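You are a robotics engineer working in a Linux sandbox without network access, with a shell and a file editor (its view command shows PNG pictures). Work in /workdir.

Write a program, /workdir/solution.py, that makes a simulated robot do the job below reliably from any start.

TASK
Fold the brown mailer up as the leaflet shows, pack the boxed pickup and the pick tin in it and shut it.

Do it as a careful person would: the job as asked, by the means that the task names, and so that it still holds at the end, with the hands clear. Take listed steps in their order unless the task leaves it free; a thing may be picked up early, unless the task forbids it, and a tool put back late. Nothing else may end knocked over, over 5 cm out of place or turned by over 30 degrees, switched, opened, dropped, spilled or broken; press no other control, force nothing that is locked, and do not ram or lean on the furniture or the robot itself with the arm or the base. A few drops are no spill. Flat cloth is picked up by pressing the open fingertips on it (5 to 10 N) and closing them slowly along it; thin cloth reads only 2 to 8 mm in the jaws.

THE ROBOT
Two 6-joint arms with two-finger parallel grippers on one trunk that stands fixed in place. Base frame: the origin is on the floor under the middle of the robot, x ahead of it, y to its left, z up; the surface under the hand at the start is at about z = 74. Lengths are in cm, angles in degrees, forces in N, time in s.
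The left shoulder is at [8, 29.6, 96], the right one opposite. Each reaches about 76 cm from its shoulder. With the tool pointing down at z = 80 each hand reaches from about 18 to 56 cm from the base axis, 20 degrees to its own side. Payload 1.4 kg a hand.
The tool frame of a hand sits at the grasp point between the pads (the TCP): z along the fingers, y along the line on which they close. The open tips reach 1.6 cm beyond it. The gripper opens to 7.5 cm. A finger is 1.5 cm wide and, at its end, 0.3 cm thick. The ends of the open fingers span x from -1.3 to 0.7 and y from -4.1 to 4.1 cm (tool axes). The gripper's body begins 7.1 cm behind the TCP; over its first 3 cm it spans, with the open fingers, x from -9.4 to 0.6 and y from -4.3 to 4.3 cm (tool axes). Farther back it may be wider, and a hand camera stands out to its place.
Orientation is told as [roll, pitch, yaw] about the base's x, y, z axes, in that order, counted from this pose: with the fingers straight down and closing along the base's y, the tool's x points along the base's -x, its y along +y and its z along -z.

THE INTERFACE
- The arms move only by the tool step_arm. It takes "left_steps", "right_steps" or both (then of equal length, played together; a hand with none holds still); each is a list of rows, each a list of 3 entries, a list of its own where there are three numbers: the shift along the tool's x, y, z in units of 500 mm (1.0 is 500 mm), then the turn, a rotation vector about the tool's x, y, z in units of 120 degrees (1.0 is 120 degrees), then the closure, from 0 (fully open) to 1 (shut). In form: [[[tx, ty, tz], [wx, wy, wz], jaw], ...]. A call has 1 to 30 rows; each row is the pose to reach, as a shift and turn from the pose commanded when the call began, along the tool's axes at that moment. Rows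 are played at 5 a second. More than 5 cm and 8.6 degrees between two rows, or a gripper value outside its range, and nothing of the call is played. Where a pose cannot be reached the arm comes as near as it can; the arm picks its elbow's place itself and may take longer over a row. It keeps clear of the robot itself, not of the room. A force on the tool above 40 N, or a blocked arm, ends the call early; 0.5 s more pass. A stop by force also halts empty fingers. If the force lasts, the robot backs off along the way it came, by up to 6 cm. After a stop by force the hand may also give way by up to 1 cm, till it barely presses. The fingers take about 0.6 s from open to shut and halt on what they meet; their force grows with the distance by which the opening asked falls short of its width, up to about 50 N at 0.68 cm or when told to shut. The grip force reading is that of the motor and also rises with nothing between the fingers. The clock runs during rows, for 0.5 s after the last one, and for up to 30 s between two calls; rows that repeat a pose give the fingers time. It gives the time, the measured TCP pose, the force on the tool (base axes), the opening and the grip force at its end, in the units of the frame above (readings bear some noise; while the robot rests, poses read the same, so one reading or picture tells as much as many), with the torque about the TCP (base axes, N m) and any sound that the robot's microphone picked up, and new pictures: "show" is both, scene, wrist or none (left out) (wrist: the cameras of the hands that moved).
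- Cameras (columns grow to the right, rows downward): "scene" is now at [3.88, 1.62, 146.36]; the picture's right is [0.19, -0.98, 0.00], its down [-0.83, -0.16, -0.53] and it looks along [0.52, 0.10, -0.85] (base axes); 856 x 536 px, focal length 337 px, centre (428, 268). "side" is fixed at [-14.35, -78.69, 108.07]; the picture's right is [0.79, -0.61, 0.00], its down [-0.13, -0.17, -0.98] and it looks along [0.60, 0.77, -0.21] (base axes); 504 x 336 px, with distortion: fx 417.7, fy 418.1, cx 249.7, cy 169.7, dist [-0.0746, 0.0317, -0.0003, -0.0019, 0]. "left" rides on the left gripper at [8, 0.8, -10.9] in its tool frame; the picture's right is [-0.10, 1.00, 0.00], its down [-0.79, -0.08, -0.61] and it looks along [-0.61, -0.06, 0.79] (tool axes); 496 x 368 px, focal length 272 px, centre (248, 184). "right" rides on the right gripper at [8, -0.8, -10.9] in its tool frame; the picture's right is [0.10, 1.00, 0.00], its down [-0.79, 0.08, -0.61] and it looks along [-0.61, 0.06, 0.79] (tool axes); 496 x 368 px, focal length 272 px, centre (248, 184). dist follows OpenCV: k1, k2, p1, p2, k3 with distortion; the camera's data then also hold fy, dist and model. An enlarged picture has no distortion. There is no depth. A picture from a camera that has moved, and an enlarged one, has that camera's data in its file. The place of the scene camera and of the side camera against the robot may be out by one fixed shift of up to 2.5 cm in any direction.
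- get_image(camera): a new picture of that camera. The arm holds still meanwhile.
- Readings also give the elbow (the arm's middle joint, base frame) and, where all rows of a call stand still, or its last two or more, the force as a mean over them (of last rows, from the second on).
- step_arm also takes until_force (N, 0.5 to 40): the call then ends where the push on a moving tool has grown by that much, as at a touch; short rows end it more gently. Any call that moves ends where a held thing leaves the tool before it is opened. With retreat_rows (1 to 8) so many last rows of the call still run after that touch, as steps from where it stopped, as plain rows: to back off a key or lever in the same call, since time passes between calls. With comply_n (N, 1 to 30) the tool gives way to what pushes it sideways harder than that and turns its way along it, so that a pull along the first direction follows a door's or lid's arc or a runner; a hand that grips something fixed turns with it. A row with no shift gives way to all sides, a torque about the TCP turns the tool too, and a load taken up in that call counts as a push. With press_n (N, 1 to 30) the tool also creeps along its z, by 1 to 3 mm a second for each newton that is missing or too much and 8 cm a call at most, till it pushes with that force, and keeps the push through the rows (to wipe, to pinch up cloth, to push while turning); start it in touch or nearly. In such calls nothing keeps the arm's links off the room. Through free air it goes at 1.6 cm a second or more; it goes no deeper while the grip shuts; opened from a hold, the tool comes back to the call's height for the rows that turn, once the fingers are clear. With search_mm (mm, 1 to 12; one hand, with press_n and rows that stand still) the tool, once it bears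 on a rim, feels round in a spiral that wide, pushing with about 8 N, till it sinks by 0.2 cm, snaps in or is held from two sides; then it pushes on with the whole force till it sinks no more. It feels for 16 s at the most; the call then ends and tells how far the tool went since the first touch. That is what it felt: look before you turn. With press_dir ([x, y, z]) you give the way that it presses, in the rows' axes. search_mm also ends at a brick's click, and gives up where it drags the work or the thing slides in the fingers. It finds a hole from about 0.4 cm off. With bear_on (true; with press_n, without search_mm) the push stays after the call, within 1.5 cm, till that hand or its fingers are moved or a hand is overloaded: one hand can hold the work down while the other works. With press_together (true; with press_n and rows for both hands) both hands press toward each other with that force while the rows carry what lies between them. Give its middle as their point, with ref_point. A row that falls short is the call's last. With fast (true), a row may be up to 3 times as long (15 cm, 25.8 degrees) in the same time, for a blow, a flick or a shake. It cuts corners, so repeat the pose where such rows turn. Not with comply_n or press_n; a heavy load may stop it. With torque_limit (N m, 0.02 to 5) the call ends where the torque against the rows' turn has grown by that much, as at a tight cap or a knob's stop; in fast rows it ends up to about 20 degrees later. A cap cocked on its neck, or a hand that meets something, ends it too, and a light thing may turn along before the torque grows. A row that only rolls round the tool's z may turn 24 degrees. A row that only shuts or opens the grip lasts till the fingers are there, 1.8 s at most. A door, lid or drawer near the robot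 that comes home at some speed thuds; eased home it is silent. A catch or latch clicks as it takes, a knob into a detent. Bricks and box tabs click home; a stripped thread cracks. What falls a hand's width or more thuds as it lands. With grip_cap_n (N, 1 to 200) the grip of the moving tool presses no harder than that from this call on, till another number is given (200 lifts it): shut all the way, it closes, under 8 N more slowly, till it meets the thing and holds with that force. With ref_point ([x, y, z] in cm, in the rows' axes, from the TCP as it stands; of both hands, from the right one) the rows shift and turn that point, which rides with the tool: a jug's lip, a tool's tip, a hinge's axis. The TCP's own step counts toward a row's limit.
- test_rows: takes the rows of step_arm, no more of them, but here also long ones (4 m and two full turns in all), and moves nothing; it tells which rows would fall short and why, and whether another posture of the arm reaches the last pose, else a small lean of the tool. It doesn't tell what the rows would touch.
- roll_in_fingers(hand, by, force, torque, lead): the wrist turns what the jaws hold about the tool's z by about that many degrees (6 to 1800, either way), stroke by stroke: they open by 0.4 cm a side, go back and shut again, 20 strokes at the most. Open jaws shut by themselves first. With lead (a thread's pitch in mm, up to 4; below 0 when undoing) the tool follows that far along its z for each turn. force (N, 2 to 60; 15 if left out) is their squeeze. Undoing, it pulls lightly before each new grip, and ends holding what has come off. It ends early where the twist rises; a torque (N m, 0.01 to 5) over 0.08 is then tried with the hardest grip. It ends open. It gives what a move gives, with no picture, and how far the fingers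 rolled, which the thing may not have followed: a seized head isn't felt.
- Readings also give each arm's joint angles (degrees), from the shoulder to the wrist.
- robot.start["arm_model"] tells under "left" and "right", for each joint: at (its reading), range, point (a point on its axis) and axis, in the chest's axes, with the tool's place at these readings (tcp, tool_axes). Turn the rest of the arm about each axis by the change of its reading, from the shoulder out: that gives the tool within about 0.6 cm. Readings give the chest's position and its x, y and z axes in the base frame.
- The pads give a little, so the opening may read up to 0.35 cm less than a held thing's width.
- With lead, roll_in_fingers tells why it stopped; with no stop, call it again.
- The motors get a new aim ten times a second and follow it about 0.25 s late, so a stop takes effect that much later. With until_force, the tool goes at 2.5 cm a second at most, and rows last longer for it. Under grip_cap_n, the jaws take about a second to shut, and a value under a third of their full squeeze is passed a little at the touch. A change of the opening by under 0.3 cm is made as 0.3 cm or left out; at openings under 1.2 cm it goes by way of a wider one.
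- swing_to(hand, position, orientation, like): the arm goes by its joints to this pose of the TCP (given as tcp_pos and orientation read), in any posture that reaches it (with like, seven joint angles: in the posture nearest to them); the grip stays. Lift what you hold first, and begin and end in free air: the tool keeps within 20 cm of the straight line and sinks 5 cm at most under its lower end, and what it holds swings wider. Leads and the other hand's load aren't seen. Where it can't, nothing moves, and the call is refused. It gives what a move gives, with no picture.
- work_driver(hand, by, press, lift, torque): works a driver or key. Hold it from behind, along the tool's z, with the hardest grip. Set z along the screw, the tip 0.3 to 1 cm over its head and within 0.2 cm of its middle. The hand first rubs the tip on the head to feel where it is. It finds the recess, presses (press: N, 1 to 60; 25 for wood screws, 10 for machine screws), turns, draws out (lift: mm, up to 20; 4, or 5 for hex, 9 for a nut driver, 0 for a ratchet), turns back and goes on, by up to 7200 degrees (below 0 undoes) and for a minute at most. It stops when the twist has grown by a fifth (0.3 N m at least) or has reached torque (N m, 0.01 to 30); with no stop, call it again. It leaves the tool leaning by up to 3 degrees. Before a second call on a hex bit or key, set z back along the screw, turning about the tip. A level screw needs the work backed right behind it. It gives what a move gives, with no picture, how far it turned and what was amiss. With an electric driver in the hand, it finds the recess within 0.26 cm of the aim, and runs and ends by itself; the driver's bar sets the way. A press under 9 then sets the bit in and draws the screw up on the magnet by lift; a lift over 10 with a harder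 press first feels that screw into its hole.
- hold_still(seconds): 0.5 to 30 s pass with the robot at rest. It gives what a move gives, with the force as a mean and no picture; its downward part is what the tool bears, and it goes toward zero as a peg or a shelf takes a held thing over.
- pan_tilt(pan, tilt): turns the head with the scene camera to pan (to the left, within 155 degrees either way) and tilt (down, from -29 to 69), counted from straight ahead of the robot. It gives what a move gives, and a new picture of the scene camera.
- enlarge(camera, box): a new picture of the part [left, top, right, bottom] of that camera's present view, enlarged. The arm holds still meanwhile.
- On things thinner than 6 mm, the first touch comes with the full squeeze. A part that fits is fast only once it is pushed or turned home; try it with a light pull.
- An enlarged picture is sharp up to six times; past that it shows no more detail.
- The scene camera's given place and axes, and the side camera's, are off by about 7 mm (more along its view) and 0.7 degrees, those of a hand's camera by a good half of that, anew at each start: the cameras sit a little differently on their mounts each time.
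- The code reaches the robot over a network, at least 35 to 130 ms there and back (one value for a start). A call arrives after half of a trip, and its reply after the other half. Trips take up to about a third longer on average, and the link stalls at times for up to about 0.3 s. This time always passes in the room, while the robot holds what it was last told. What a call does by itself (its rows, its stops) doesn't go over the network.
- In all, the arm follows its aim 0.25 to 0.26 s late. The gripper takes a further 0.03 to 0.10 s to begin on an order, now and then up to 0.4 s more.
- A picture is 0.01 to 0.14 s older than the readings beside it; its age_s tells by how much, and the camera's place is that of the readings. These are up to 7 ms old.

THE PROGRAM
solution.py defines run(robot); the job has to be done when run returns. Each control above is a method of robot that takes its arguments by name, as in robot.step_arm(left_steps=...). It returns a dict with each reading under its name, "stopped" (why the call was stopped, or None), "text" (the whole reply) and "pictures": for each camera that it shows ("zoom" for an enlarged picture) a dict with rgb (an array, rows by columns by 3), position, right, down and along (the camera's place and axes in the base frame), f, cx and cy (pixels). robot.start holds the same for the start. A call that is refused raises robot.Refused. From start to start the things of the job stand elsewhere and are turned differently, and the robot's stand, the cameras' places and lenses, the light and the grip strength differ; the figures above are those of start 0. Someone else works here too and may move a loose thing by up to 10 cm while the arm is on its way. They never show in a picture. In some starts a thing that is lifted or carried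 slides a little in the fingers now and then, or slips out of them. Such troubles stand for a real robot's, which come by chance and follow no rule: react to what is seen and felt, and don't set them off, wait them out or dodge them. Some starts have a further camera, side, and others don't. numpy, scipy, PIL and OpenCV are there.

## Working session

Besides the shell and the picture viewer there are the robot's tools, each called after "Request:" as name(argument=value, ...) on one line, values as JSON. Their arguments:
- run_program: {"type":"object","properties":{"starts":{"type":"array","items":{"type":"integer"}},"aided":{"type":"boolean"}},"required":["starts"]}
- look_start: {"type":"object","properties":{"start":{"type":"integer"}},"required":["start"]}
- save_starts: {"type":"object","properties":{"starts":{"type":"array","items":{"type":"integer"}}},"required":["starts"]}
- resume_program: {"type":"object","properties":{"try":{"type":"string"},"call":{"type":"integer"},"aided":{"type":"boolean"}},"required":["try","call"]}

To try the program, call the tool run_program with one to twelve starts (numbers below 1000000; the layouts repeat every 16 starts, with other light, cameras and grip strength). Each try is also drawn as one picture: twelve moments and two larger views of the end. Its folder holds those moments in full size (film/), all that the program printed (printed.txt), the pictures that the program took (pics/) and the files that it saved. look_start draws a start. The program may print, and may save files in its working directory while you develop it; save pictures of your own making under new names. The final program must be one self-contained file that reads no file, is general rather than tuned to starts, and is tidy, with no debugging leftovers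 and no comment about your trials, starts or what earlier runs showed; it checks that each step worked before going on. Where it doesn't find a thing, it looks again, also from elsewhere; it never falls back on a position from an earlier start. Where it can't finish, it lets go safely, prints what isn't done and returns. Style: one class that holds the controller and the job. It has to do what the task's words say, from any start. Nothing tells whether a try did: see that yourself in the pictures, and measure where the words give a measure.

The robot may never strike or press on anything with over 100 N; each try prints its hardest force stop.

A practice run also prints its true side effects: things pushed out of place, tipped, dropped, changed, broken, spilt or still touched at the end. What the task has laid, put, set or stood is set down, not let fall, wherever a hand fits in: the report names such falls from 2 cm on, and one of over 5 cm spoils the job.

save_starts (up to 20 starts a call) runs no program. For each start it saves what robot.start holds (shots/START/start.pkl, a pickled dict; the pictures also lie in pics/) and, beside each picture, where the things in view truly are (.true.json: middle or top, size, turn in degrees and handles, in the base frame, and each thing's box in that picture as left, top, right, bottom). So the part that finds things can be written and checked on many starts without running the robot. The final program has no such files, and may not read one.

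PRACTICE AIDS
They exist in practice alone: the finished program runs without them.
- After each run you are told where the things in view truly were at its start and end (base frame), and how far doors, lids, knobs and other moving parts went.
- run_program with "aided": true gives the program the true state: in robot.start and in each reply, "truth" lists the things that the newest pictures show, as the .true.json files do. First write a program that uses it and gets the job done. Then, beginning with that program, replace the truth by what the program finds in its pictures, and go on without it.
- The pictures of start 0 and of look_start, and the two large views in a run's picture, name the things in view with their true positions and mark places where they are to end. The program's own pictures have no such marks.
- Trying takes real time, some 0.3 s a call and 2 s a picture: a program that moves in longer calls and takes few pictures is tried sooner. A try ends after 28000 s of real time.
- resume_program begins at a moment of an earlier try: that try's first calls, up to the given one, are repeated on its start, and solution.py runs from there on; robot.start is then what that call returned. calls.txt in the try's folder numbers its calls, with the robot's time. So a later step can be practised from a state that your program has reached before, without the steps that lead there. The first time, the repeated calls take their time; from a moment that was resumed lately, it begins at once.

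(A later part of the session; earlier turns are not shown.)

```bash
cd /workdir; cat src/50_pack.py src/60_close.py src/70_job.py src/90_run.py; cat dev/harness.py dev/job.py dev/tail.py dev/mk dev/l
```

```text
    # ------------------------------------------------------------------ packing

    def locate(self, hand):
        """Where a hand's item lies: by the scene camera, or else by the cameras of the hands."""
        self.stand_back()
        place = self.find_item(hand, self.scene_view())
        for spot in ((30, 40), (45, 35), (30, 15), (42, 5)):
            if place is None:
                self.go(hand, Way(vec(spot[0], -spot[1] * hand, TABLE + 26), SQUARE @ grip(hand, 90, 20, 0), OPEN, 4.5))
                place = self.find_item(hand, self.wrist_view(hand))
        if place is None:
            raise Unfinished(f'the {ITEM[hand].name} was not found')
        return place

    def on_item(self, hand, place):
        """The waypoint at which the open fingers stand round an item."""
        item = ITEM[hand]
        middle = vec(*place[:2], TABLE + item.grip_height)
        radial = atan2(*(middle - shoulder(hand))[1::-1])
        headings = place[2] + vec(0, 180) if item.length else radial + vec(0, 40, -40, 80, -80)
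        options = [tool(fin, back) for back in (33, 20, 45) for fin in sorted(headings, key=lambda fin: abs(wrap(fin - radial)))]
        axes = easiest(hand, [middle, middle + 8 * UP], options)
        return Way(middle + item.nearer * unit(axes[:, 0] * (1, 1, 0)), axes, OPEN, 1.5)

    def pick_up(self, hand, place):
        """Take an item, with a look from just above it; returns the waypoint of the grip."""
        for _ in range(4):
            way = self.on_item(hand, place)
            self.go(hand, way._replace(point=way.point + UP - 8 * way.axes[:, 2], speed=4.5))
            place, before = self.find_item(hand, self.wrist_view(hand)), place
            if place is None:
                raise Upset('the item is gone')
            if np.linalg.norm(place[:2] - before[:2]) < 2.5:
                break
        way = self.on_item(hand, place)
        self.go(hand, way._replace(point=way.point + UP - 4 * way.axes[:, 2], speed=3), way)
        self.go(hand, *[way._replace(gap=0)] * 3, grip_cap_n=15)
        if abs(self.width(hand) - ITEM[hand].width + 0.1) > 0.5:
            raise Upset('the grip missed')
        self.carrying = True
        return way._replace(gap=0)

    def set_down(self, hand, way):
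        self.go(hand, way._replace(point=way.point + 1.7 * UP, speed=1.5), way._replace(speed=0.5))
        self.carrying = False
        way = way._replace(gap=self.width(hand) + 0.8)
        self.go(hand, way, way, way, way._replace(point=way.point + 3.5 * UP, speed=1.5))

    def clear_table(self, near, far):
        """Set the items aside where the blank or the hands would meet them."""
        for hand in NAME:
            work = [vec(*place[:2], 0) + SQUARE @ (x, y, 0) for place in (near, far) for x in (-33, 33) for y in (-20, 32)]
            away = distance_to(filled([cells_of(np.vstack([work, self.corners()]))]))

            def clear():
                return sample(away, cells_of(self.locate(hand)[:2])[None, None]) > ITEM[hand].length / 2 + 3

            reach = np.linalg.norm((MAP - shoulder(hand))[..., :2], axis=2)
            costs = np.linalg.norm(MAP[..., :2] - (42, near[1] - 40 * hand), axis=2) + 10 * sum(np.maximum(lack, 0) for lack in (
                ITEM[hand].length / 2 + 5 - away, 6 - self.support, 9 - self.clearing, reach - 50, 32 - MAP[..., 0]))
            self.achieve(f'the {ITEM[hand].name} is in the way', clear, self.set_aside, hand, MAP.reshape(-1, 3)[costs.argmin()])

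    def set_aside(self, hand, spot):
        held = self.pick_up(hand, self.locate(hand))
        aside = held._replace(point=vec(*spot[:2], held.point[2]), axes=tool(-20 * hand, atan2(-held.axes[2, 0], -held.axes[2, 2])))
        self.go(hand, held._replace(point=held.point + 1.7 * UP), aside._replace(point=aside.point + 1.7 * UP, speed=3))
        self.set_down(hand, aside)

    def packed(self, hand):
        origin, frame = self.frame()
        view = self.mailer_view()
        pixels = patches(self.colours(view)[hand])[:1]
        if not pixels:
            return False
        x, y, _ = (unproject(view, pixels[0].mean(0), ITEM[hand].height) - origin) @ frame
        return abs(x) < 7 and abs(y) < 4

    def pack(self, hand):
        """Carry an item low to the mailer's side, lift it in there, clear of the lid, and set it down."""
        item = ITEM[hand]
        held = self.pick_up(hand, self.locate(hand))
        axes, (x, y), height = grip(hand, 90, atan2(-held.axes[2, 0], -held.axes[2, 2]), 0), item.berth, item.grip_height + CARD
        self.go(hand, held._replace(point=held.point + 1.7 * UP), self.at((20 * hand, -2, height + 1.5), axes),
                self.at((20 * hand, -2, height + 8.7), axes))
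        self.glance()
        self.go(hand, self.at((x, -2, height + 8.7), axes), self.at((x, y, height + 8.2), axes))
        self.set_down(hand, self.at((x, y, height), axes))
        self.go(hand, self.at((x, y - 2, 12), axes, self.gap[hand], 2))

    # ------------------------------------------------------------------ shutting

    def on_lid(self, point, axes, gap=0.0, speed=3.0, force=(0, 0, 0), lid=None):
        """A waypoint that rides with the lid, told as if the lid stood upright."""
        tipped = turn([self.angle('back') - 90 + (self.angle('lid') if lid is None else lid), 0, 0])
        return self.at(HINGE + tipped @ (point - HINGE), tipped @ axes, gap, speed, tipped @ force)

    def by_lid_side(self, hand, aside, gap, speed=2.0, force=(0, 0, 0)):
        """A waypoint with the fingers on both faces of the upright lid and its flat wing."""
        return self.on_lid(vec(hand * aside, 5.64, 10.3), grip(hand, 180, 65, 0), gap, speed, force, 0)

    def behind_tuck(self, hand, angle, radius=5.2, push=0.0, speed=1.0):
        along, onward = vec(0, -sin(angle), cos(angle)), vec(0, -cos(angle), -sin(angle))
        axes = grip(hand, 180, 52, np.interp(angle, (70, 170), (-3, -32)))
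        return self.on_lid(vec(-2.5 * hand, 5.64, 18.04) + radius * along - 0.5 * onward, axes, 0, speed, push * onward, 0)

    def behind_wing(self, hand, angle, radius=4.6, push=0.0, speed=1.0):
        along, onward = vec(hand * cos(angle), -sin(angle), 0), vec(-hand * sin(angle), -cos(angle), 0)
        axes = grip(hand, 90, np.interp(angle, (20, 75, 150), (11, 28, 50)), 62)
        return self.on_lid(vec(8.2 * hand, 5.64, 12.1) + radius * along - 0.6 * onward, axes, 0, speed, push * onward, 0)

    def by_front_wall(self, hand, height, gap, speed=2.0, ahead=0.0, force=0.0):
        return self.at((3.5 * hand, -5.64 + ahead, height), grip(hand, 180, 30, 0), gap, speed, -force * UP)

    def over_corner(self, hand, lid, along, gap, lean, force=1.5, speed=1.0):
        """A waypoint with the far fingertip on the lid, along from its hinge, and the near one before the tuck."""
        outward = vec(0, cos(lid), sin(lid))
        far = HINGE + (hand, 0, 0) + along * vec(0, -sin(lid), cos(lid)) + 0.3 * outward
        return self.at(far - gap / 2 * vec(0, cos(lean), -sin(lean)), grip(hand, 180, 35, lean), gap, speed, -force * UP)

    def squeezing(self, hand, lid, lean, tuck=118, radius=3.5):
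        """over_corner() with the near fingertip folding the tuck, so that the two pushes balance."""
        slope = 90 - lid - lean
        return self.over_corner(hand, lid, 11 - radius * sin(tuck - slope) / sin(slope), radius * sin(tuck) / sin(slope) + 0.4, lean, 5)

    def fold_tuck(self, hand):
        """Fold the tuck flap, but not so far that it loses its spring: that is what keeps the lid shut."""
        self.go(-hand, self.by_lid_side(-hand, 18, 4, 4.5), self.by_lid_side(-hand, 7.1, 4))
        self.go(-hand, *[self.by_lid_side(-hand, 7.1, 0)] * 2, grip_cap_n=40)
        behind = self.behind_tuck(hand, -18, speed=2)
        self.go(hand, behind._replace(point=behind.point + (-3, -11 * hand, 3), speed=4.5),
                behind._replace(point=behind.point + 3 * UP), behind)
        for angle in range(10, 131, 15):
            push = np.interp(angle, (10, 50, 100), (4, 5, 4))
            self.move({hand: [self.behind_tuck(hand, angle, push=push)],
                       -hand: [self.by_lid_side(-hand, 7.1, 0, force=vec(0, 0.7 * push * cos(angle), 0))]})
        self.wait(8)
        back = [self.behind_tuck(hand, angle) for angle in (110, 90, 70, 55)]
        self.move({hand: back + [back[-1]._replace(point=back[-1].point + (0, -10 * hand, 3), speed=3)],
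                   -hand: [self.by_lid_side(-hand, 7.1, 0)]})
        self.go(-hand, *[self.by_lid_side(-hand, 7.1, 3)] * 3, self.by_lid_side(-hand, 18, 3))
        self.expect({'tuck': 76})

    def fold_wing(self, hand):
        self.go(-hand, self.by_front_wall(-hand, 12, 3, 4.5, -3), self.by_front_wall(-hand, 8.3, 3), self.by_front_wall(-hand, 4.8, 3))
        self.go(-hand, *[self.by_front_wall(-hand, 4.8, 0)] * 2, grip_cap_n=25)
        self.go(-hand, self.by_front_wall(-hand, 4.8, 0, force=6))
        outside = self.behind_wing(hand, -22, 8, speed=3)
        self.go(hand, outside._replace(point=outside.point + (0, -3 * hand, 3), speed=4.5), outside, self.behind_wing(hand, -22),
                *[self.behind_wing(hand, angle, push=1 + angle / 60) for angle in range(5, 171, 15)])
        self.wait(10)
        back = [self.behind_wing(hand, angle) for angle in (150, 130, 110, 90, 70)]
        self.go(hand, *back, back[-1]._replace(point=back[-1].point + (0, -8 * hand, 3), speed=3))
        self.go(-hand, *[self.by_front_wall(-hand, 4.8, 3)] * 3, self.by_front_wall(-hand, 8.3, 3), self.by_front_wall(-hand, 12, 3, 3, -3))
        self.expect({('wing', hand): 95})

    def shut_lid(self, hand):
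        """Lower the lid with the tuck flap squeezed in, so that it enters behind the front wall; then press it home."""
        above = self.over_corner(hand, -4, 14.5, 5.4, 0, 0, 3)
        self.go(hand, above._replace(point=above.point + (-2, -14 * hand, 0), speed=4.5), above, grip_cap_n=20)
        self.go(hand, self.over_corner(hand, -4, 12, 5.4, 0, 2), self.over_corner(hand, -4, 11, 5.4, 0, 3),
                self.over_corner(hand, -3, 10, 5, 0, 4),
                *[self.squeezing(hand, lid, np.interp(lid, (0, 35, 62), (0, 3, -22)), 118, 4.1)
                  for lid in (2, 8, 16, 24, 35, 42, 48, 54, 58, 62)],
                *[self.over_corner(hand, lid, 6.2, gap, lean, force) for lid, gap, lean, force in
                  ((64, 5.5, -4, 4), (66, OPEN, 0, 4), (78, OPEN, 0, 4), (88, OPEN, 0, 5), (90, OPEN, 0, 10))])
        self.wait(10)
        self.go(hand, self.over_corner(hand, 80, 6.2, OPEN, 0, 0))
        self.go(hand, *self.lift_off(hand, 20))
        self.expect({'lid': 90, 'tuck': 90})

    # ------------------------------------------------------------------ the job

    def withdraw(self):
        """Let go of whatever the hands hold and draw them back along their fingers."""
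        self.carrying = False
        for hand in NAME:
            position, axes = true_pose(hand, *self.read_pose(hand), self.state[ARM[hand]])
            here = Way(position + axes @ TIP, axes, min(OPEN, self.width(hand) + 1.5) if self.width(hand) > 0.15 else 0, 1.5)
            try:
                self.go(hand, here, here, here._replace(point=here.point - 7 * axes[:, 2] + UP))
            except Upset:
                pass

    def achieve(self, trouble, done, step, *arguments, tries=4):
        """Do a step, and look, until it is done."""
        for _ in range(tries):
            if done():
                return
            try:
                step(*arguments)
            except Upset:
                self.withdraw()
                self.unsure = set(PANELS) - {'floor'} if self.angle('back') > 5 else self.unsure
            self.look()
        if not done():
            raise Unfinished(trouble)

    def prepare(self):
        self.survey()
        self.calibrate()
        self.lead, self.near, self.far = self.plan()
        self.clear_table(self.near, self.far)
        self.bring_to(self.near)
        self.calibrate()
        self.clear_table(self.near, self.far)
        self.look()

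    def nearer_hand(self):
        return LEFT if self.frame()[0][1] > 2 else RIGHT

    def stages(self):
        """What may be left undone, the test of it, and the step for it with its hand."""
        lead = self.lead
        yield 'the back wall is not up', lambda: self.angle('back') > 65, self.raise_back, lead
        yield 'the mailer is not in reach', lambda: self.state[BLANK][0] > self.far[0] - 1.5, self.slide_blank, self.far
        yield 'the front wall is not up', lambda: self.angle('front') > 65, self.raise_front, lead
        for hand in (lead, -lead):
            yield (f'the {NAME[hand]} ears are not in',
                   lambda: min(self.angle(('front ear', hand)), self.angle(('back ear', hand))) > EAR_IN, self.fold_ears, hand)
        for hand in (lead, -lead):
            yield f'the {NAME[hand]} side is not locked', lambda: self.side_locked(hand), self.fold_side, hand
        for hand in NAME:
            yield f'the {ITEM[hand].name} is not packed', lambda: self.packed(hand), self.pack, hand
        yield 'the tuck flap is not folded', lambda: self.angle('tuck') > 60, self.fold_tuck, self.nearer_hand()
        for hand in NAME:
            yield f'the {NAME[hand]} wing is not folded', lambda: self.angle(('wing', hand)) > 86, self.fold_wing, hand
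        yield 'the lid is not shut', lambda: self.angle('lid') > 84, self.shut_lid, self.nearer_hand()


def run(robot):
    job = MailerJob(robot)
    try:
        job.prepare()
        for stage in job.stages():
            job.achieve(*stage)
    except (Unfinished, Upset) as trouble:
        job.withdraw()
        print('Not done:', trouble)


import pickle, glob, time
np.set_printoptions(precision=2, suppress=True, linewidth=170)
_log = open('log.txt', 'w'); _print = print
def print(*a): _print(*a, file=_log, flush=True)
TRUE = {'front': 'front wall', 'back': 'back wall', 'lid': 'lid', 'tuck': 'tuck flap'}
for _s in NAME:
    for _k, _v in (('front ear', 'front ear'), ('back ear', 'back ear'), ('wing', 'lid wing'), ('outer', 'outer wall'), ('top', 'wall top'), ('inner', 'inner wall')):
        TRUE[_k, _s] = NAME[_s] + ' ' + _v
def short(n): return n if isinstance(n, str) else 'RL'[n[1] < 0] + ''.join(w[0] for w in n[0].split())
class Abort(Exception): pass
class Dev(MailerJob):
    def __init__(s, robot):
        s.T = {}; s.calls = 0; s.nrec = 0; s.fresh = set()
        if 'scene' not in (robot.start.get('pictures') or {}):
            robot.start['pictures'] = {'scene': None}
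        super().__init__(robot); s.take(robot.start)
    def take(s, r):
        for t in r.get('truth') or []: s.T[t['name']] = t; s.fresh.add(t['name'])
    def call(s, control, **k):
        r = super().call(control, **k); s.calls += 1; s.take(r)
        if r.get('stopped'): print('STOP', s.calls, r['stopped'][:90])
        if r.get('sound') or 'click' in r['text'] or 'thud' in r['text']: print('SOUND', s.calls, r.get('sound') or [l for l in r['text'].split('\n') if 'click' in l or 'thud' in l])
        if 'short' in r['text'] and control == 'step_arm': print('SHORT', s.calls, '|'.join(l[:12] + l[l.find('('):][:130] for l in r['text'].split('\n') if 'short' in l))
        if getattr(s, 'strict', 1) and (r.get('stopped') and 'held thing' not in r['stopped'] or ('short' in r['text'] and control == 'step_arm')):
            s.strict = 0; s.peek('abort', NAME); raise Abort
        return r
    def rows_to(s, hand, w):
        rows = super().rows_to(hand, w); sl = [joints_of(hand, p, a) for p, a, g in rows]; q, m = min(sl, key=lambda x: x[1])
        if m < 0: print('IK', s.calls, NAME[hand], 'slack %.0f' % m, q.round())
        return rows
    def ckpt(s, tag):
        print('CKPT', tag, 'call', s.calls, 't=%.0f' % s.reading['clock'])
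        pickle.dump({k: v for k, v in s.__dict__.items() if k != 'robot'}, open('ck_%s.pkl' % tag, 'wb'))
    def restore(s, run, tag):
        rd = s.reading; s.__dict__.update(pickle.load(open(glob.glob('/workdir/runs/%s*/ck_%s.pkl' % (run, tag))[0], 'rb'))); s.reading.update(rd)
    def true_angles(s): return {n: s.T['brown mailer ' + v]['now'] for n, v in TRUE.items() if 'brown mailer ' + v in s.T}
    def tell(s, tag=''):
        m = s.T['brown mailer']
        print('%-10s t=%.0f' % (tag, s.reading['clock']), m['centre'], m['yaw'], m['tilt'],
              ' '.join('%s%s=%.0f' % (short(n), '' if 'brown mailer ' + TRUE[n] in s.fresh else '?', a) for n, a in s.true_angles().items() if abs(a) > .7))
    def peek(s, tag='', hands=()):
        s.fresh = set(); v = s.scene_view(s.frame()[0] + vec([-14, -24, 0], [26, 24, 0], [0, 0, 18])); s.tell(tag)
        for h in hands: s.hand(h)
        return v
    def hand(s, h, tag=''):
        p, R = s.tip(h); rp, rR = s.read_pose(h); cp, cR = s.command[h]; F = s.frame()[1]
        print('   ', tag, NAME[h], 'tip', p, 'lag', (rp + rR @ TIP - cp - cR @ TIP) @ F, 'rot', (turn_of(rR @ cR.T) @ F).round(1), 'F', (vec(*s.reading[NAME[h] + '_wrist_force']) @ F).round(1), 'w', s.width(h))
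    def record(s, tag, views):
        s.nrec += 1
        pickle.dump(dict(tag=tag, state=s.state.copy(), doubt=s.doubt.copy(), T=dict(s.T), angles=s.true_angles(),
                         views=[dict(v, logs=None, rgb=cv2.imencode('.png', v['rgb'])[1]) for v in views]), open('rec_%02d.pkl' % s.nrec, 'wb'))
    def sync(s, tag='', refit=True):
        s.fresh = set(); views = [s.scene_view(s.corners())] + [s.wrist_view(h) for h in NAME]
        for n, a in s.true_angles().items(): s.state[56 + INDEX[n]] = a
        s.record(tag, views); m = s.T['brown mailer']
        if refit:
            s.state[54:57] = s.true_place(); s.loosen(np.arange(54, 57), [.5, .5, 1.5]); s.loosen(np.arange(57, len(s.state)), np.full(17, .5)[:len(s.state) - 57])
            print('    fit', ['%.2f' % s.fit(v) for v in views])
        s.tell(tag)
    def true_place(s):
        m = s.T['brown mailer']; return vec(*m['centre'][:2], m['yaw']) + getattr(s, 'bias', 0)
    def note_bias(s):
        s.bias = 0; s.bias = s.state[54:57] - s.true_place(); print('bias', s.bias)
    def fit_place(s):
        v = s.scene_view(s.corners())
        for n, a in s.true_angles().items(): s.state[56 + INDEX[n]] = a
        if s.T['brown mailer']['tilt'] < 2: s.state[54:57] = s.true_place()
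        s.loosen(np.arange(54, 57), [.5, .5, 1.5]); return s.fit(v)
    def trace(s, hand, path, names, every=1):
        F = s.frame()[1]
        for i in range(0, len(path), every):
            s.go(hand, *path[i:i + every]); s.scene_view(s.corners()); rp, rR = s.read_pose(hand); cp, cR = s.command[hand]; a = s.true_angles()
            print('    %2d' % i, 'tip', s.tip(hand)[0].round(1), 'lag', ((rp + rR @ TIP - cp - cR @ TIP) @ F).round(1), 'F', (vec(*s.reading[NAME[hand] + '_wrist_force']) @ F).round(),
                  ' '.join('%s=%.0f' % (short(n), a.get(n, -999)) for n in names), s.T['brown mailer']['centre'][:2], s.T['brown mailer']['yaw'], s.T['brown mailer']['tilt'])
    def shove(s, h, name, goal):
        t=s.T[name]; c=vec(*t['centre']); fin=wrap(t['yaw']-(45 if h==RIGHT else -45)); fin=(fin+90)%180-90+(45 if h==RIGHT else -45); A=tool(fin); c[2]=TABLE+.8; g=vec(*goal,TABLE+.9)
        s.go(h,Way(c+10*UP,A,OPEN,4.5),Way(c,A,OPEN,2)); s.go(h,*[Way(c,A,0)]*3,grip_cap_n=15); print('w',s.width(h))
        s.go(h,Way(c+1.5*UP,A,0,1),Way(g+1.5*UP,A,0,3),Way(g,A,0,.7)); s.go(h,Way(g,A,OPEN),Way(g,A,OPEN),Way(g+10*UP,A,OPEN),grip_cap_n=200); s.park(h)
    def closeup(s, h, point, half=60):
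        v=s.wrist_view(h); o,F=s.frame(); u=project(v,o+F@vec(*point)); u=np.clip(u,(half,half*.74),(496-half,368-half*.74))
        z=s.view_of(s.call('enlarge',camera=NAME[h],box=[int(u[0]-half),int(u[1]-half*.74),int(u[0]+half),int(u[1]+half*.74)])['pictures']['zoom'],h); s.record('close',[z]); return z

class Job(Dev):
    strict=0; inject=True; stage=''; last={}; bias=0; give_up=2
    def call(s, control, **k):
        r=MailerJob.call(s,control,**k); s.calls+=1; s.take(r)
        if r.get('stopped'): print('  STOP',s.calls,s.where(),r['stopped'][:70])
        h=re.findall('heard:(.*)',r['text'])
        if h: print('  heard',s.calls,s.where(),h[0][:40])
        if 'out of reach' in r['text'] and control=='step_arm': print('  SHORT',s.calls,s.where(),'|'.join(l[:12]+l[l.find('('):][:100] for l in r['text'].split('\n') if 'short' in l))
        return r
    def where(s):
        import traceback
        f=[x for x in traceback.extract_stack() if x.name not in('where','call','move','go','wait','rows_to','<dictcomp>','move_away')][-1]; return '%s:%d'%(f.name,f.lineno)
    def err(s):
        if 'brown mailer' not in s.T: return ''
        e=s.state[54:57]-s.true_place(); e[2]=wrap(e[2]); return 'err %.1f %.1f %.1f'%tuple(e)
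    def survey(s):
        super().survey(); s.record('survey',[s.view_of(s.scene)])
    def calibrate(s):
        super().calibrate(); s.scene_view(s.corners()); s.bias=0; e=s.state[54:57]-s.true_place(); e[2]=wrap(e[2]); s.bias=e
    def plan(s):
        r=super().plan(); print('plan',r[0],r[1][:2],r[2][:2]); return r
    def find_item(s,h,v,*a):
        r=super().find_item(h,v,*a); t=s.T.get(ITEM[h].name)
        if v['hand'] or r is None:
            s.record('item%d'%h,[v]); b=s.bias+np.zeros(3)
            if r is None or t is None or np.abs(r[:2]-t['centre'][:2]-b[:2]).max()>.6: print('  item',h,None if r is None or t is None else vec(*r[:2]-t['centre'][:2]-b[:2],(r[2]-t['yaw']+90)%180-90 if h<0 else 0).round(1),'%.2f'%np.abs(getattr(s,'dbg',9)).mean())
        return r
    def slide_blank(s,*a):
        s.dbg2=[]; super().slide_blank(*a); s.dbg2[-1].__abs__().max()>3 and print('  miss',s.dbg2[-1])
    def withdraw(s):
        import sys; print('  upset',sys.exc_info()[1],'w',s.width(1),s.width(-1)); super().withdraw()
    def set_down(s,h,w):
        wd=s.width(h); super().set_down(h,w)
    def glance(s):
        try: super().glance()
        except Upset: print('  MOVED',s.calls,s.where(),s.err()); raise
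        e=s.state[54:57]-s.true_place()
        if s.T['brown mailer']['tilt']<2 and (np.abs(e[:2]).max()>.45 or abs(wrap(e[2]))>1.5): print('  glance',s.calls,s.err())
    def mailer_view(s):
        s.lastview=super().mailer_view(); return s.lastview
    def raised(s,h,p,a):
        s.fresh=set(); r=super().raised(h,p,a); print('  pried',short(p),'%.0f/%.0f'%(r,s.true_angles()[p])); return r
    def refresh(s,panels=TRUE):
        for n in panels:
            if 'brown mailer '+TRUE[n] not in s.fresh and n not in('front','back'): s.scene_view(s.outlines(s.state[BLANK])[INDEX[n]].mean(0)[None])
    def record(s,tag,views):
        super().record(tag,views); f='rec_%02d.pkl'%s.nrec; r=pickle.load(open(f,'rb')); r['fresh']=[n for n in TRUE if 'brown mailer '+TRUE[n] in s.fresh]; r['bias']=s.bias; r['panels']=getattr(s,'panels',()); pickle.dump(r,open(f,'wb'))
    def find_angles(s,views,panels):
        s.refresh(panels); s.panels=set(panels); s.record(('look ' if len(views)>2 else 'raised ')+s.stage,views); super().find_angles(views,panels)
    def look(s):
        s.fresh=set(); super().look(); A=s.true_angles(); m=s.T['brown mailer']; e=s.err(); out=[]
        for n,a in A.items():
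            b=s.angle(n); fresh='brown mailer '+TRUE[n] in s.fresh; off=fresh and abs(a-b)>3.5
            if off or abs(b-s.last.get(n,0))>3.5: out.append('%s=%.0f%s'%(short(n),b,'/%.0f!'%a if off else '')); s.last={**s.last,n:b}
        if s.stage[:3]!='set': print('%s %d'%(s.stage,s.calls),'(%.1f %.1f %.0f)'%(*m['centre'][:2],m['yaw']),e if max(abs(float(x))*w for x,w in zip(e.split()[1:],(1,1,.3)))>.35 else '','' if min(s.shares)>.3 else 'fit %s'%vec(*s.shares).round(1),'TILT' if m['tilt']>3 else '',*out)
    def achieve(s,trouble,done,step,*a,tries=4):
        s.stage=step.__name__+('RL'[a[0]<0] if isinstance(a[0],int) else '')
        super().achieve(trouble,done,step,*a,tries=tries if tries>4 else min(tries,s.give_up))
    def ckpt(s,tag):
        pickle.dump({k:v for k,v in s.__dict__.items() if k not in('robot','lastview')},open('ck_%s.pkl'%tag,'wb')); _print('CALL',s.calls,file=open('ck_%s.txt'%tag,'w'))
def work(d,first=0,last=99):
    try:
        if not first: d.prepare()
        for i,stage in enumerate(d.stages(),1):
            if first<=i<=last: d.ckpt(str(i)); d.achieve(*stage)
        print('END',d.calls,[d.T[i.name]['centre'] for i in ITEM.values()])
    except (Unfinished,Upset) as t:
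        print('NOT DONE',t); d.withdraw()

_run=run
def run(robot):
    try: _run(robot)
    except Abort: pass
#!/bin/bash
cd /workdir; cat src/[0-8]*.py dev/harness.py dev/job.py dev/$1.py dev/tail.py > solution.py; python3 -m py_compile solution.py
#!/bin/bash
cd /workdir; d=$(ls -d runs/* | sort -t/ -k2 -n | tail -${1:-1}); for x in $d; do echo "== $x"; cat $x/log.txt $x/printed.txt 2>/dev/null | cut -c1-220; done
```

```bash
cd /workdir; for f in e25 e26 e27 e28 e29 e30 e31; do echo "#### $f"; cat dev/$f.py; done; ls runs | tail -15; cat runs/069_start13/log.txt | cut -c1-200
```

```text
#### e25
def run(robot):
    d=Dev(robot); d.restore('040','ears'); d.carrying=False
    for h in (RIGHT,LEFT):
        N=[(n,h) for n in ('outer','top','inner','front ear','back ear')]+['front','back']
        d.hold_down(-h,(-4.3*h,0),grip(-h,90,30,12),0,20,13); d.fit_place()
        if h==RIGHT:
            for w in ('front','back'): d.square_wall(h,w); d.peek(w)
            d.ckpt('square')
        flap=(vec(16.3*h,0,0),vec(h,0,0),lambda sd:grip(h,90,15,sd))
        d.go(h,d.by_flap(flap,8,9,0,4.5)); d.pry_up(h,flap,7.28,9,52); d.peek('pried')
        d.go(h,d.by_flap(flap,8.5,1.5,40,2),d.by_flap(flap,8.2,.1,40,.7),d.by_flap(flap,5.5,.1,48,.7))
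        d.go(h,*[d.rolling(h,*p) for p in ((6,25,5,52,0),(15,37,5.3,55,0),(30,42,5.5,60,2),(45,48,5.5,62,5),(60,55,5.5,62,7.5))])
        path=[d.rolling(h,*p) for p in ((75,62,5.5,58,7.5),(86,72,5.3,50,7.5),(88,88,5,40,7.5),(80,98,4.5,35,7.5),(78,110,4.3,28,7.5),(82,122,4.3,20,6.5),(86,135,4.3,12,5),(90,148,4.5,5,None),(90,165,4.7,0,None),(90,180,4.7,0,None))]
        d.trace(h,path[:6],N,3); d.trace(h,path[6:],N,1 if h==RIGHT else 4)
        w=path[-1]; d.go(h,w._replace(gap=0),w._replace(gap=0),grip_cap_n=30); d.peek('pinch',(h,))
        d.go(h,w._replace(gap=3),w._replace(gap=3)); d.peek('open')
        d.go(h,*d.lift_off(h,13)); d.go(-h,*d.lift_off(-h,13)); d.park(); d.sync('side'); d.ckpt('side%d'%h)
#### e26
def run(robot):
    d=Dev(robot); d.restore('046','square')
    for h in (RIGHT,LEFT):
        N=[(n,h) for n in ('outer','top','inner','front ear','back ear')]+['front','back']
        if h==LEFT: d.hold_down(-h,(-3.3*h,0),grip(-h,90,30,8),0,20,13); d.fit_place()
        flap=(vec(16.3*h,0,0),vec(h,0,0),lambda sd:grip(h,90,15,sd))
        d.go(h,d.by_flap(flap,8,9,0,4.5)); d.pry_up(h,flap,7.28,9,52); d.peek('pried')
        d.go(h,d.by_flap(flap,8.5,1.5,40,2),d.by_flap(flap,8.2,.1,40,.7),d.by_flap(flap,5.5,.1,48,.7))
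        d.go(h,*[d.rolling(h,*p) for p in ((6,25,5,52,0),(15,37,5.3,55,0),(30,42,5.5,60,2),(45,48,5.5,62,5),(60,55,5.5,62,7.5),(75,62,5.5,58,7.5))])
        path=[d.rolling(h,*p) for p in ((86,72,5.3,50,7.5),(84,84,5,42,7.5),(80,90,4.6,38,7.5),(82,100,4.5,33,7.5),(83,112,4.4,28,7.5),(84,124,4.3,20,6.5),(86,136,4.2,12,5),(88,150,4,5,3.6),(90,165,3.7,0,None),(90,180,3.4,0,None))]
        d.trace(h,path,N,1 if h==RIGHT else 2)
        w=path[-1]._replace(gap=0); d.go(h,w,w,grip_cap_n=15); d.peek('pinch',(h,))
        for F in (10,20,30):
            d.go(h,w._replace(force=-F*UP,speed=.3)); d.peek('down',(h,))
        d.go(h,w._replace(gap=3),w._replace(gap=3)); d.peek('open')
        d.go(h,*d.lift_off(h,13)); d.go(-h,*d.lift_off(-h,13)); d.park(); d.sync('side'); d.ckpt('side%d'%h)
#### e27
def run(robot):
    d=Dev(robot); d.restore('048','curl'); h=RIGHT
    path=[d.rolling(h,*p) for p in ((90,165,3.7,0,None),(90,180,3.4,0,None))]
    d.go(-h,*d.lift_off(-h,7)); d.go(-h,d.at((-3.5,-1,8.5),grip(-h,180,30,0),7.5))
    for w in path:
        d.go(h,w); d.peek('w',(h,)); d.closeup(-h,(8.6,-1,1.3),65)
    w=path[-1]._replace(gap=0); d.go(h,w,w,grip_cap_n=10); d.peek('pinch',(h,)); d.closeup(-h,(8.6,-1,1.3),65)
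    d.go(h,w,w,grip_cap_n=50); d.peek('pinch',(h,)); d.closeup(-h,(8.6,-1,1.3),65); d.closeup(-h,(-8.6,0,.3),90); d.closeup(h,(8.6,-5,6.5),70)
#### e28
def run(robot):
    d=Dev(robot); d.restore('048','curl'); h=RIGHT
    path=[d.rolling(h,*p) for p in ((90,165,3.7,0,None),(90,180,3.4,0,None))]
    w=path[-1]._replace(gap=0); d.go(h,*path); d.go(h,w,w,grip_cap_n=8); d.peek('pinch',(h,))
    d.go(-h,*d.lift_off(-h,9))
    for wall in ('front','back'): d.square_wall(-h,wall,95); d.peek(wall,(h,))
    d.go(h,w,w,grip_cap_n=20); d.peek('pinch',(h,))
    d.go(h,w._replace(force=-15*UP,speed=.3)); d.peek('down',(h,))
    d.go(h,w._replace(gap=3),w._replace(gap=3)); d.peek('open')
#### e29
def run(robot):
    d=Dev(robot); d.restore('048','curl'); h=RIGHT
    P=lambda z,gap,F=0,sp=.6,y=3,b=50:d.at((h*(9.5-max(gap,1)/2),y,z),grip(h,90,b,0),gap,sp,-F*UP)
    d.go(h,P(3.8,2.6,0,1.5),P(3.3,1.6)); d.go(h,P(3.3,0),P(3.3,0),grip_cap_n=12); d.peek('pinch',(h,))
    d.go(-h,*d.lift_off(-h,9))
    for wall in ('front','back'): d.square_wall(-h,wall,93); d.peek(wall,(h,))
    d.go(-h,d.at((-3.5,-1,12),grip(-h,180,30,0),7.5),d.at((-3.5,-1,8.5),grip(-h,180,30,0),7.5)); d.ckpt('clamped')
    d.go(h,P(3.3,0),P(3.3,0),grip_cap_n=4); d.peek('cap4',(h,))
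    for z,F in ((2.7,8),(2.5,14),(2.4,20)):
        d.go(h,P(z,0,F)); d.peek('z%.1f'%z,(h,))
    d.closeup(-h,(8.6,-1,1.3),65); d.closeup(-h,(8.6,-1,7),65); d.closeup(h,(8.6,-5,6.5),90)
    d.go(h,P(2.4,1.3,20),P(2.4,1.3,20)); d.peek('gap1.3',(h,)); d.closeup(-h,(8.6,-1,1.3),65)
    d.go(h,P(2.4,0,20),P(2.4,0,20),grip_cap_n=25); d.peek('cap25',(h,)); d.closeup(-h,(8.6,-1,1.3),65)
    d.go(h,P(2.6,0,0)); d.go(h,P(2.6,3),P(3.5,3)); d.peek('open',(h,))
#### e30
def run(robot):
    d=Dev(robot); d.restore('053','clamped'); h=RIGHT
    d.go(-h,d.at((-8,-1,14),grip(-h,150,30,0),0)); print(d.press_tabs(h)); d.peek('pressed',(h,))
    d.go(h,d.astride(h,3.3,3),d.astride(h,3.3,3),d.astride(h,11,3,0,2)); d.park(); d.sync('side1'); d.ckpt('side1')
    h=LEFT
    d.hold_down(-h,(-3*h,0),grip(-h,90,30,4),0,20,13); d.fit_place(); d.peek('hold')
    flap=(vec(16.3*h,0,0),vec(h,0,0),lambda sd:grip(h,90,15,sd))
    d.go(h,d.by_flap(flap,8,9,0,4.5)); d.pry_up(h,flap,7.28,9,52); d.peek('pried')
    d.clicks=0; d.curl_side(h); d.peek('curled',(h,))
    d.go(h,*[d.astride(h,3.3,0)]*2,grip_cap_n=12); d.peek('pinch',(h,))
    if d.clicks<2: print(d.press_tabs(h)); d.peek('pressed',(h,))
    d.go(h,d.astride(h,3.3,3),d.astride(h,3.3,3),d.astride(h,11,3,0,2)); d.park(h); d.go(-h,*d.lift_off(-h,13)); d.park(); d.sync('side2'); d.ckpt('side2')
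    for h,name,X,Y,z in ((RIGHT,'pick tin',3.2,-1.5,.55),(LEFT,'boxed pickup',-3.2,0,1.2)):
        t=d.T[name]; c=vec(*t['centre'][:2],TABLE+z); print(t)
        fin=0 if h==RIGHT else wrap(t['yaw']+45+90)%180-90-45
        A=tool(fin,30); B=grip(h,90,30,0); w=5.4 if h==RIGHT else 5
        d.go(h,Way(c+10*UP,A,OPEN,4.5),Way(c,A,OPEN,2)); d.go(h,*[Way(c,A,0)]*3,grip_cap_n=15); print('w',d.width(h)); d.hand(h)
        d.carrying=True; d.go(h,Way(c+9*UP,A,0,2)); d.hand(h); d.go(h,d.at((X,Y-.5,z+9),B,0,3)); d.peek('over',(h,))
        d.go(h,d.at((X,Y,z+2),B,0,1.5),d.at((X,Y,z+.3),B,0,.5)); d.peek('down',(h,)); d.carrying=False
        g=d.width(h)+.8; d.go(h,*[d.at((X,Y,z+.3),B,g)]*3,d.at((X,Y-1,12),B,g,1.5)); d.park(h); d.sync(name); print(d.T[name])
    d.ckpt('packed')
#### e31
def run(robot):
    d=Dev(robot); d.restore('054','side1'); h=LEFT; hand=h
    d.hold_down(-h,(-3*h,0),grip(-h,90,30,4),0,20,13); d.fit_place()
    flap=(vec(16.3*h,0,0),vec(h,0,0),lambda sd:grip(h,90,15,sd))
    d.go(h,d.by_flap(flap,8,9,0,4.5)); d.pry_up(h,flap,7.28,9,52)
    d.clicks=0
    under = [d.by_flap(flap, 8.5, 1.5, 40, 2), d.by_flap(flap, 8.2, 0.1, 40, 0.7), d.by_flap(flap, 5.5, 0.1, 48, 0.7)]
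    d.go(h,*under,*[d.rolling(h,*s) for s in ROLL[:12]],grip_cap_n=20); d.peek('rolled',(h,))
    d.go(-h,*d.lift_off(-h,6),d.at((-9*h,-2,14),grip(-h,130,30,10))); d.peek('free',(h,)); d.ckpt('free')
    d.go(h,*[d.rolling(h,*s) for s in ROLL[12:]]); d.peek('curled',(h,))
    for z,g in ((2.6,3.6),(1.9,3.2),(1.8,2.4),(1.8,1.7),(1.8,1.0)):
        d.go(h,*[d.astride(h,z,g,back=28)]*2,grip_cap_n=20); d.peek('z%.1f g%.1f'%(z,g),(h,))
    print(d.clicks)
    d.go(h,*[d.astride(h,1.8,0,back=28)]*2,grip_cap_n=20); d.peek('pinch',(h,)); print(d.clicks)
    if d.clicks<2:
        d.go(h,d.astride(h,2.5,1.8,back=28),d.astride(h,3.3,1.6)); print(d.press_tabs(h)); d.peek('pressed',(h,))
    d.go(h,d.astride(h,3.3,3,back=28),d.astride(h,11,3,0,2,28)); d.park(); d.sync('side2'); d.ckpt('side2')
062_start13
063_start13
064_start13
065_start13
065_start5
066_start13
066_start5
067_start13
067_start5
068_start1
068_start13
068_start5
069_start12
069_start13
069_start4
plan 1 [32.5  0. ] [38.  0.]
slide_blank 72 (31.6 0.1 -91)   
  pried Rw 9/10
raise_backR 135 (30.6 1.3 -91)    front=19 back=81 lid=5 Rw=13
slide_blank 147 (38.3 -0.4 -90)    back=76
raise_frontR 160 (38.9 -0.2 -88)    front=78
fold_earsR 177 (38.8 -0.2 -88)    front=70 back=61 Rfe=92 Rbe=86
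fold_earsL 194 (38.8 -0.2 -88)    Lfe=93 Lbe=86
  pried Ri 15/13
  STOP 216 fold_side:1131 stopped in row 5 (right hand): the held thing left the tool; the comma
  STOP 231 press_tabs:1035 stopped in row 2 (right hand): the force on the tool passed its limit 
  upset stopped in row 2 (right hand): the force on the tool passed its limit at 49 N (the readings are from after the stop); the commanded pose is now the measured one w 1.28 3.52
fold_sideR 240 (36.4 -4.0 -80) err -2.4 0.7 -5.7 fit [0. 0. 0.] TILT front=84/79! back=-6 tuck=84 Rfe=92/88! Rbe=66/84! Rw=22/12! Ro=102/50! Rt=90/38! Ri=90/71! Lbe=89/84! Lw=5 Lo=117/0! Lt=-3/1!
IK 242 left slack -96 [-22.  94.  94. 225.  18. -22.]
  SHORT 243 square_wall:1020 left hand ou(row 6: joint 4 at its end (1 is at the shoulder); short by 0.6 cm and 2.0 degrees)
  upset a pose is out of reach w 0.0 5.7
IK 244 left slack -32 [-20.  65.  65. 199.   3.  22.]
  SHORT 245 withdraw:1323 left hand ou(row 3: joint 4 at its end (1 is at the shoulder); short by 1.1 cm and 0.0 degrees)
IK 245 left slack -1 [-20.  49.  96. 199.   3.  21.]
fold_sideL 249 (38.5 -3.7 -79) err -4.2 -1.3 1.1 fit [0.2 0.  0. ] TILT front=84/79! tuck=79 Rfe=92/88! Rbe=65/84! Ro=101/50! Rt=90/38! Ri=90/70! Lbe=89/84! Lo=117/0! Lt=-3/1!
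IK 251 left slack -73 [-21.  94.  94. 222.  22. -28.]
  SHORT 252 square_wall:1020 left hand ou(row 7: joint 4 at its end (1 is at the shoulder); short by 0.9 cm and 4.0 degrees)
  upset a pose is out of reach w 0.0 5.38
IK 253 left slack -28 [-22.  62.  71. 201.   7.  11.]
  SHORT 254 withdraw:1323 left hand ou(row 3: joint 4 at its end (1 is at the shoulder); short by 1.2 cm and 0.0 degrees)
IK 254 left slack -1 [-23.  49.  98. 201.   7.  10.]
fold_sideL 258 (38.6 -3.7 -78) err -4.4 -1.0 -0.3 fit [0.3 0.  0. ] TILT front=84/79! Rfe=92/88! Rbe=65/84! Ro=100/50! Rt=91/38! Ri=91/70! Lbe=89/84! Lo=117/0! Lt=-3/1!
NOT DONE the left side is not locked
  upset the left side is not locked w 7.46 7.49
```

```bash
cd /workdir; ls runs/069_start13 runs/069_start13/film; ls runs/069_start13/pics | tail -60 | tr '\n' ' '; sed -n 195,240p runs/069_start13/calls.txt | cut -c1-150; cat dev/mont.py dev/rec.py; nproc; free -g
```

```text
runs/069_start13:
calls.txt
ck_1.pkl
ck_1.txt
ck_2.pkl
ck_2.txt
ck_3.pkl
ck_3.txt
ck_4.pkl
ck_4.txt
ck_5.pkl
ck_5.txt
ck_6.pkl
ck_6.txt
ck_7.pkl
ck_7.txt
film
film.png
log.txt
pics
printed.txt
rec_01.pkl
rec_02.pkl
rec_03.pkl
rec_04.pkl
rec_05.pkl
rec_06.pkl
rec_07.pkl
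rec_08.pkl
rec_09.pkl
rec_10.pkl
rec_11.pkl
rec_12.pkl
rec_13.pkl
rec_14.pkl
rec_15.pkl
rec_16.pkl
rec_17.pkl
solution.py

runs/069_start13/film:
00_0s.png
01_22s.png
02_47s.png
03_62s.png
04_82s.png
05_108s.png
06_142s.png
07_209s.png
08_269s.png
09_341s.png
10_488s.png
11_518s.png
186_right.json 186_right.png 187_left.json 187_left.png 188_zoom.json 188_zoom.png 191_zoom.json 191_zoom.png 205_zoom.json 205_zoom.png 206_right.json 206_right.png 207_left.json 207_left.png 208_zoom.json 208_zoom.png 211_zoom.json 211_zoom.png 225_zoom.json 225_zoom.png 226_right.json 226_right.png 227_left.json 227_left.png 228_zoom.json 228_zoom.png 230_zoom.json 230_zoom.png 245_right.json 245_right.png 246_zoom.json 246_zoom.png 273_zoom.json 273_zoom.png 274_right.json 274_right.png 275_left.json 275_left.png 276_zoom.json 276_zoom.png 277_zoom.json 277_zoom.png 278_zoom.json 278_zoom.png 281_zoom.json 281_zoom.png 286_zoom.json 286_zoom.png 287_right.json 287_right.png 288_left.json 288_left.png 290_zoom.json 290_zoom.png 295_zoom.json 295_zoom.png 296_right.json 296_right.png 297_left.json 297_left.png 195 376.6 s step_arm
196 376.7 s enlarge
197 380.4 s step_arm
198 383.2 s step_arm
199 385.0 s step_arm
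200 387.0 s step_arm
201 389.2 s step_arm
202 391.9 s step_arm
203 394.3 s step_arm
204 396.5 s step_arm
205 398.2 s step_arm
206 402.2 s step_arm
207 406.6 s step_arm
208 408.5 s step_arm
209 408.6 s get_image
210 408.7 s enlarge
211 416.4 s step_arm
212 420.4 s step_arm
213 423.6 s step_arm
214 425.1 s step_arm
215 429.3 s step_arm
216 431.1 s step_arm
217 433.0 s step_arm
218 434.0 s step_arm
219 436.8 s step_arm
220 439.6 s step_arm
221 441.3 s step_arm
222 443.3 s step_arm
223 445.4 s step_arm
224 448.6 s step_arm
225 450.3 s step_arm
226 452.3 s step_arm
227 453.3 s step_arm
228 455.3 s step_arm
229 456.9 s step_arm
230 458.4 s step_arm
231 459.3 s step_arm
232 461.7 s step_arm
233 463.9 s step_arm
234 467.0 s step_arm
235 467.1 s enlarge
236 467.3 s get_image
237 467.4 s get_image
238 467.5 s enlarge
239 467.6 s enlarge
240 467.7 s enlarge
import sys,glob
from PIL import Image,ImageDraw
# mont.py run pattern [first last] cols width
run=sorted(glob.glob(f'/workdir/runs/*{sys.argv[1]}*'))[-1] if sys.argv[1]!='L' else sorted(glob.glob('/workdir/runs/*'),key=lambda s:int(s.split('/')[-1].split('_')[0]))[-1]
fs=sorted(f for f in glob.glob(f'{run}/pics/*.png') if any(k in f.split('/')[-1] for k in sys.argv[2].split(',')))
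sl=sys.argv[3] if len(sys.argv)>3 else ':'
fs=eval(f'fs[{sl}]') if ':' in sl else [fs[int(i)] for i in sl.split(',')]
cols=int(sys.argv[4]) if len(sys.argv)>4 else 3; w=int(sys.argv[5]) if len(sys.argv)>5 else 520
ims=[Image.open(f) for f in fs]; h=max(int(w*i.height/i.width) for i in ims)
W=Image.new('RGB',(cols*w,h*((len(fs)+cols-1)//cols)))
for i,(f,im) in enumerate(zip(fs,ims)):
    im=im.convert('RGB').resize((w,int(w*im.height/im.width)),Image.LANCZOS); ImageDraw.Draw(im).text((3,3),f.split('/')[-1][:-4],fill=(0,255,0)); W.paste(im,((i%cols)*w,(i//cols)*h))
W.save('/tmp/a.png'); print(run,len(fs))
import glob,pickle,json,time,sys
exec(''.join(open(f).read() for f in sorted(glob.glob('/workdir/src/[0-8]*.py'))))
np.set_printoptions(precision=1,suppress=True,linewidth=170)
def short(n): return n if isinstance(n, str) else 'RL'[n[1] < 0] + ''.join(w[0] for w in n[0].split())
def load(f):
    r=pickle.load(open(f,'rb')); d=MailerJob.__new__(MailerJob); d.state=r['state'].copy(); d.doubt=r['doubt'].copy(); r['file']=f
    for v in r['views']:
        v['rgb']=cv2.imdecode(v['rgb'],1); v['logs']=np.log(cv2.GaussianBlur(v['rgb'].astype(np.float32)+6,(0,0),.7))
    return d,r
def recs(pat,tag=''):
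    for f in sorted(glob.glob('/workdir/runs/%s/rec_*.pkl'%pat)):
        if pickle.load(open(f,'rb'))['tag'].startswith(tag): yield load(f)
def sheet(ims,cols=4,w=400):
    ims=[cv2.resize(i,(w,int(w*i.shape[0]/i.shape[1])),interpolation=cv2.INTER_AREA) for i in ims]; h=max(i.shape[0] for i in ims)
    ims=[np.pad(i,((0,h-i.shape[0]),(0,0),(0,0))) for i in ims]
    while len(ims)%cols: ims.append(ims[0]*0)
    cv2.imwrite('/tmp/a.png',np.vstack([np.hstack(ims[i:i+cols]) for i in range(0,len(ims),cols)])[...,::-1])
def draw(d,v,blank=None,color=(0,255,0),im=None):
    im=v['rgb'].copy() if im is None else im
    for o in d.outlines(d.state[BLANK] if blank is None else blank): cv2.polylines(im,[np.clip(project(v,o),-3e3,3e3).astype(np.int32)],True,color)
    return im
2
               total        used        free      shared  buff/cache   available
Mem:               3           0           3           0           0           3
Swap:              0           0           0
```

```bash
cd /workdir; python3 - <<'E'
from PIL import Image
fs=['runs/069_start13/film/09_341s.png','runs/069_start13/film/10_488s.png','runs/069_start13/pics/230_zoom.png','runs/069_start13/pics/246_zoom.png','runs/069_start13/pics/273_zoom.png','runs/069_start13/pics/274_right.png']
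W=Image.new('RGB',(1500,640))
for i,f in enumerate(fs):
    im=Image.open(f).convert('RGB'); im.thumbnail((500,320)); W.paste(im,(i%3*500,i//3*320))
W.save('/tmp/a.png')
E
cat runs/069_start13/ck_6.txt; cat runs/069_start13/printed.txt | head
```

```text
CALL 194
```

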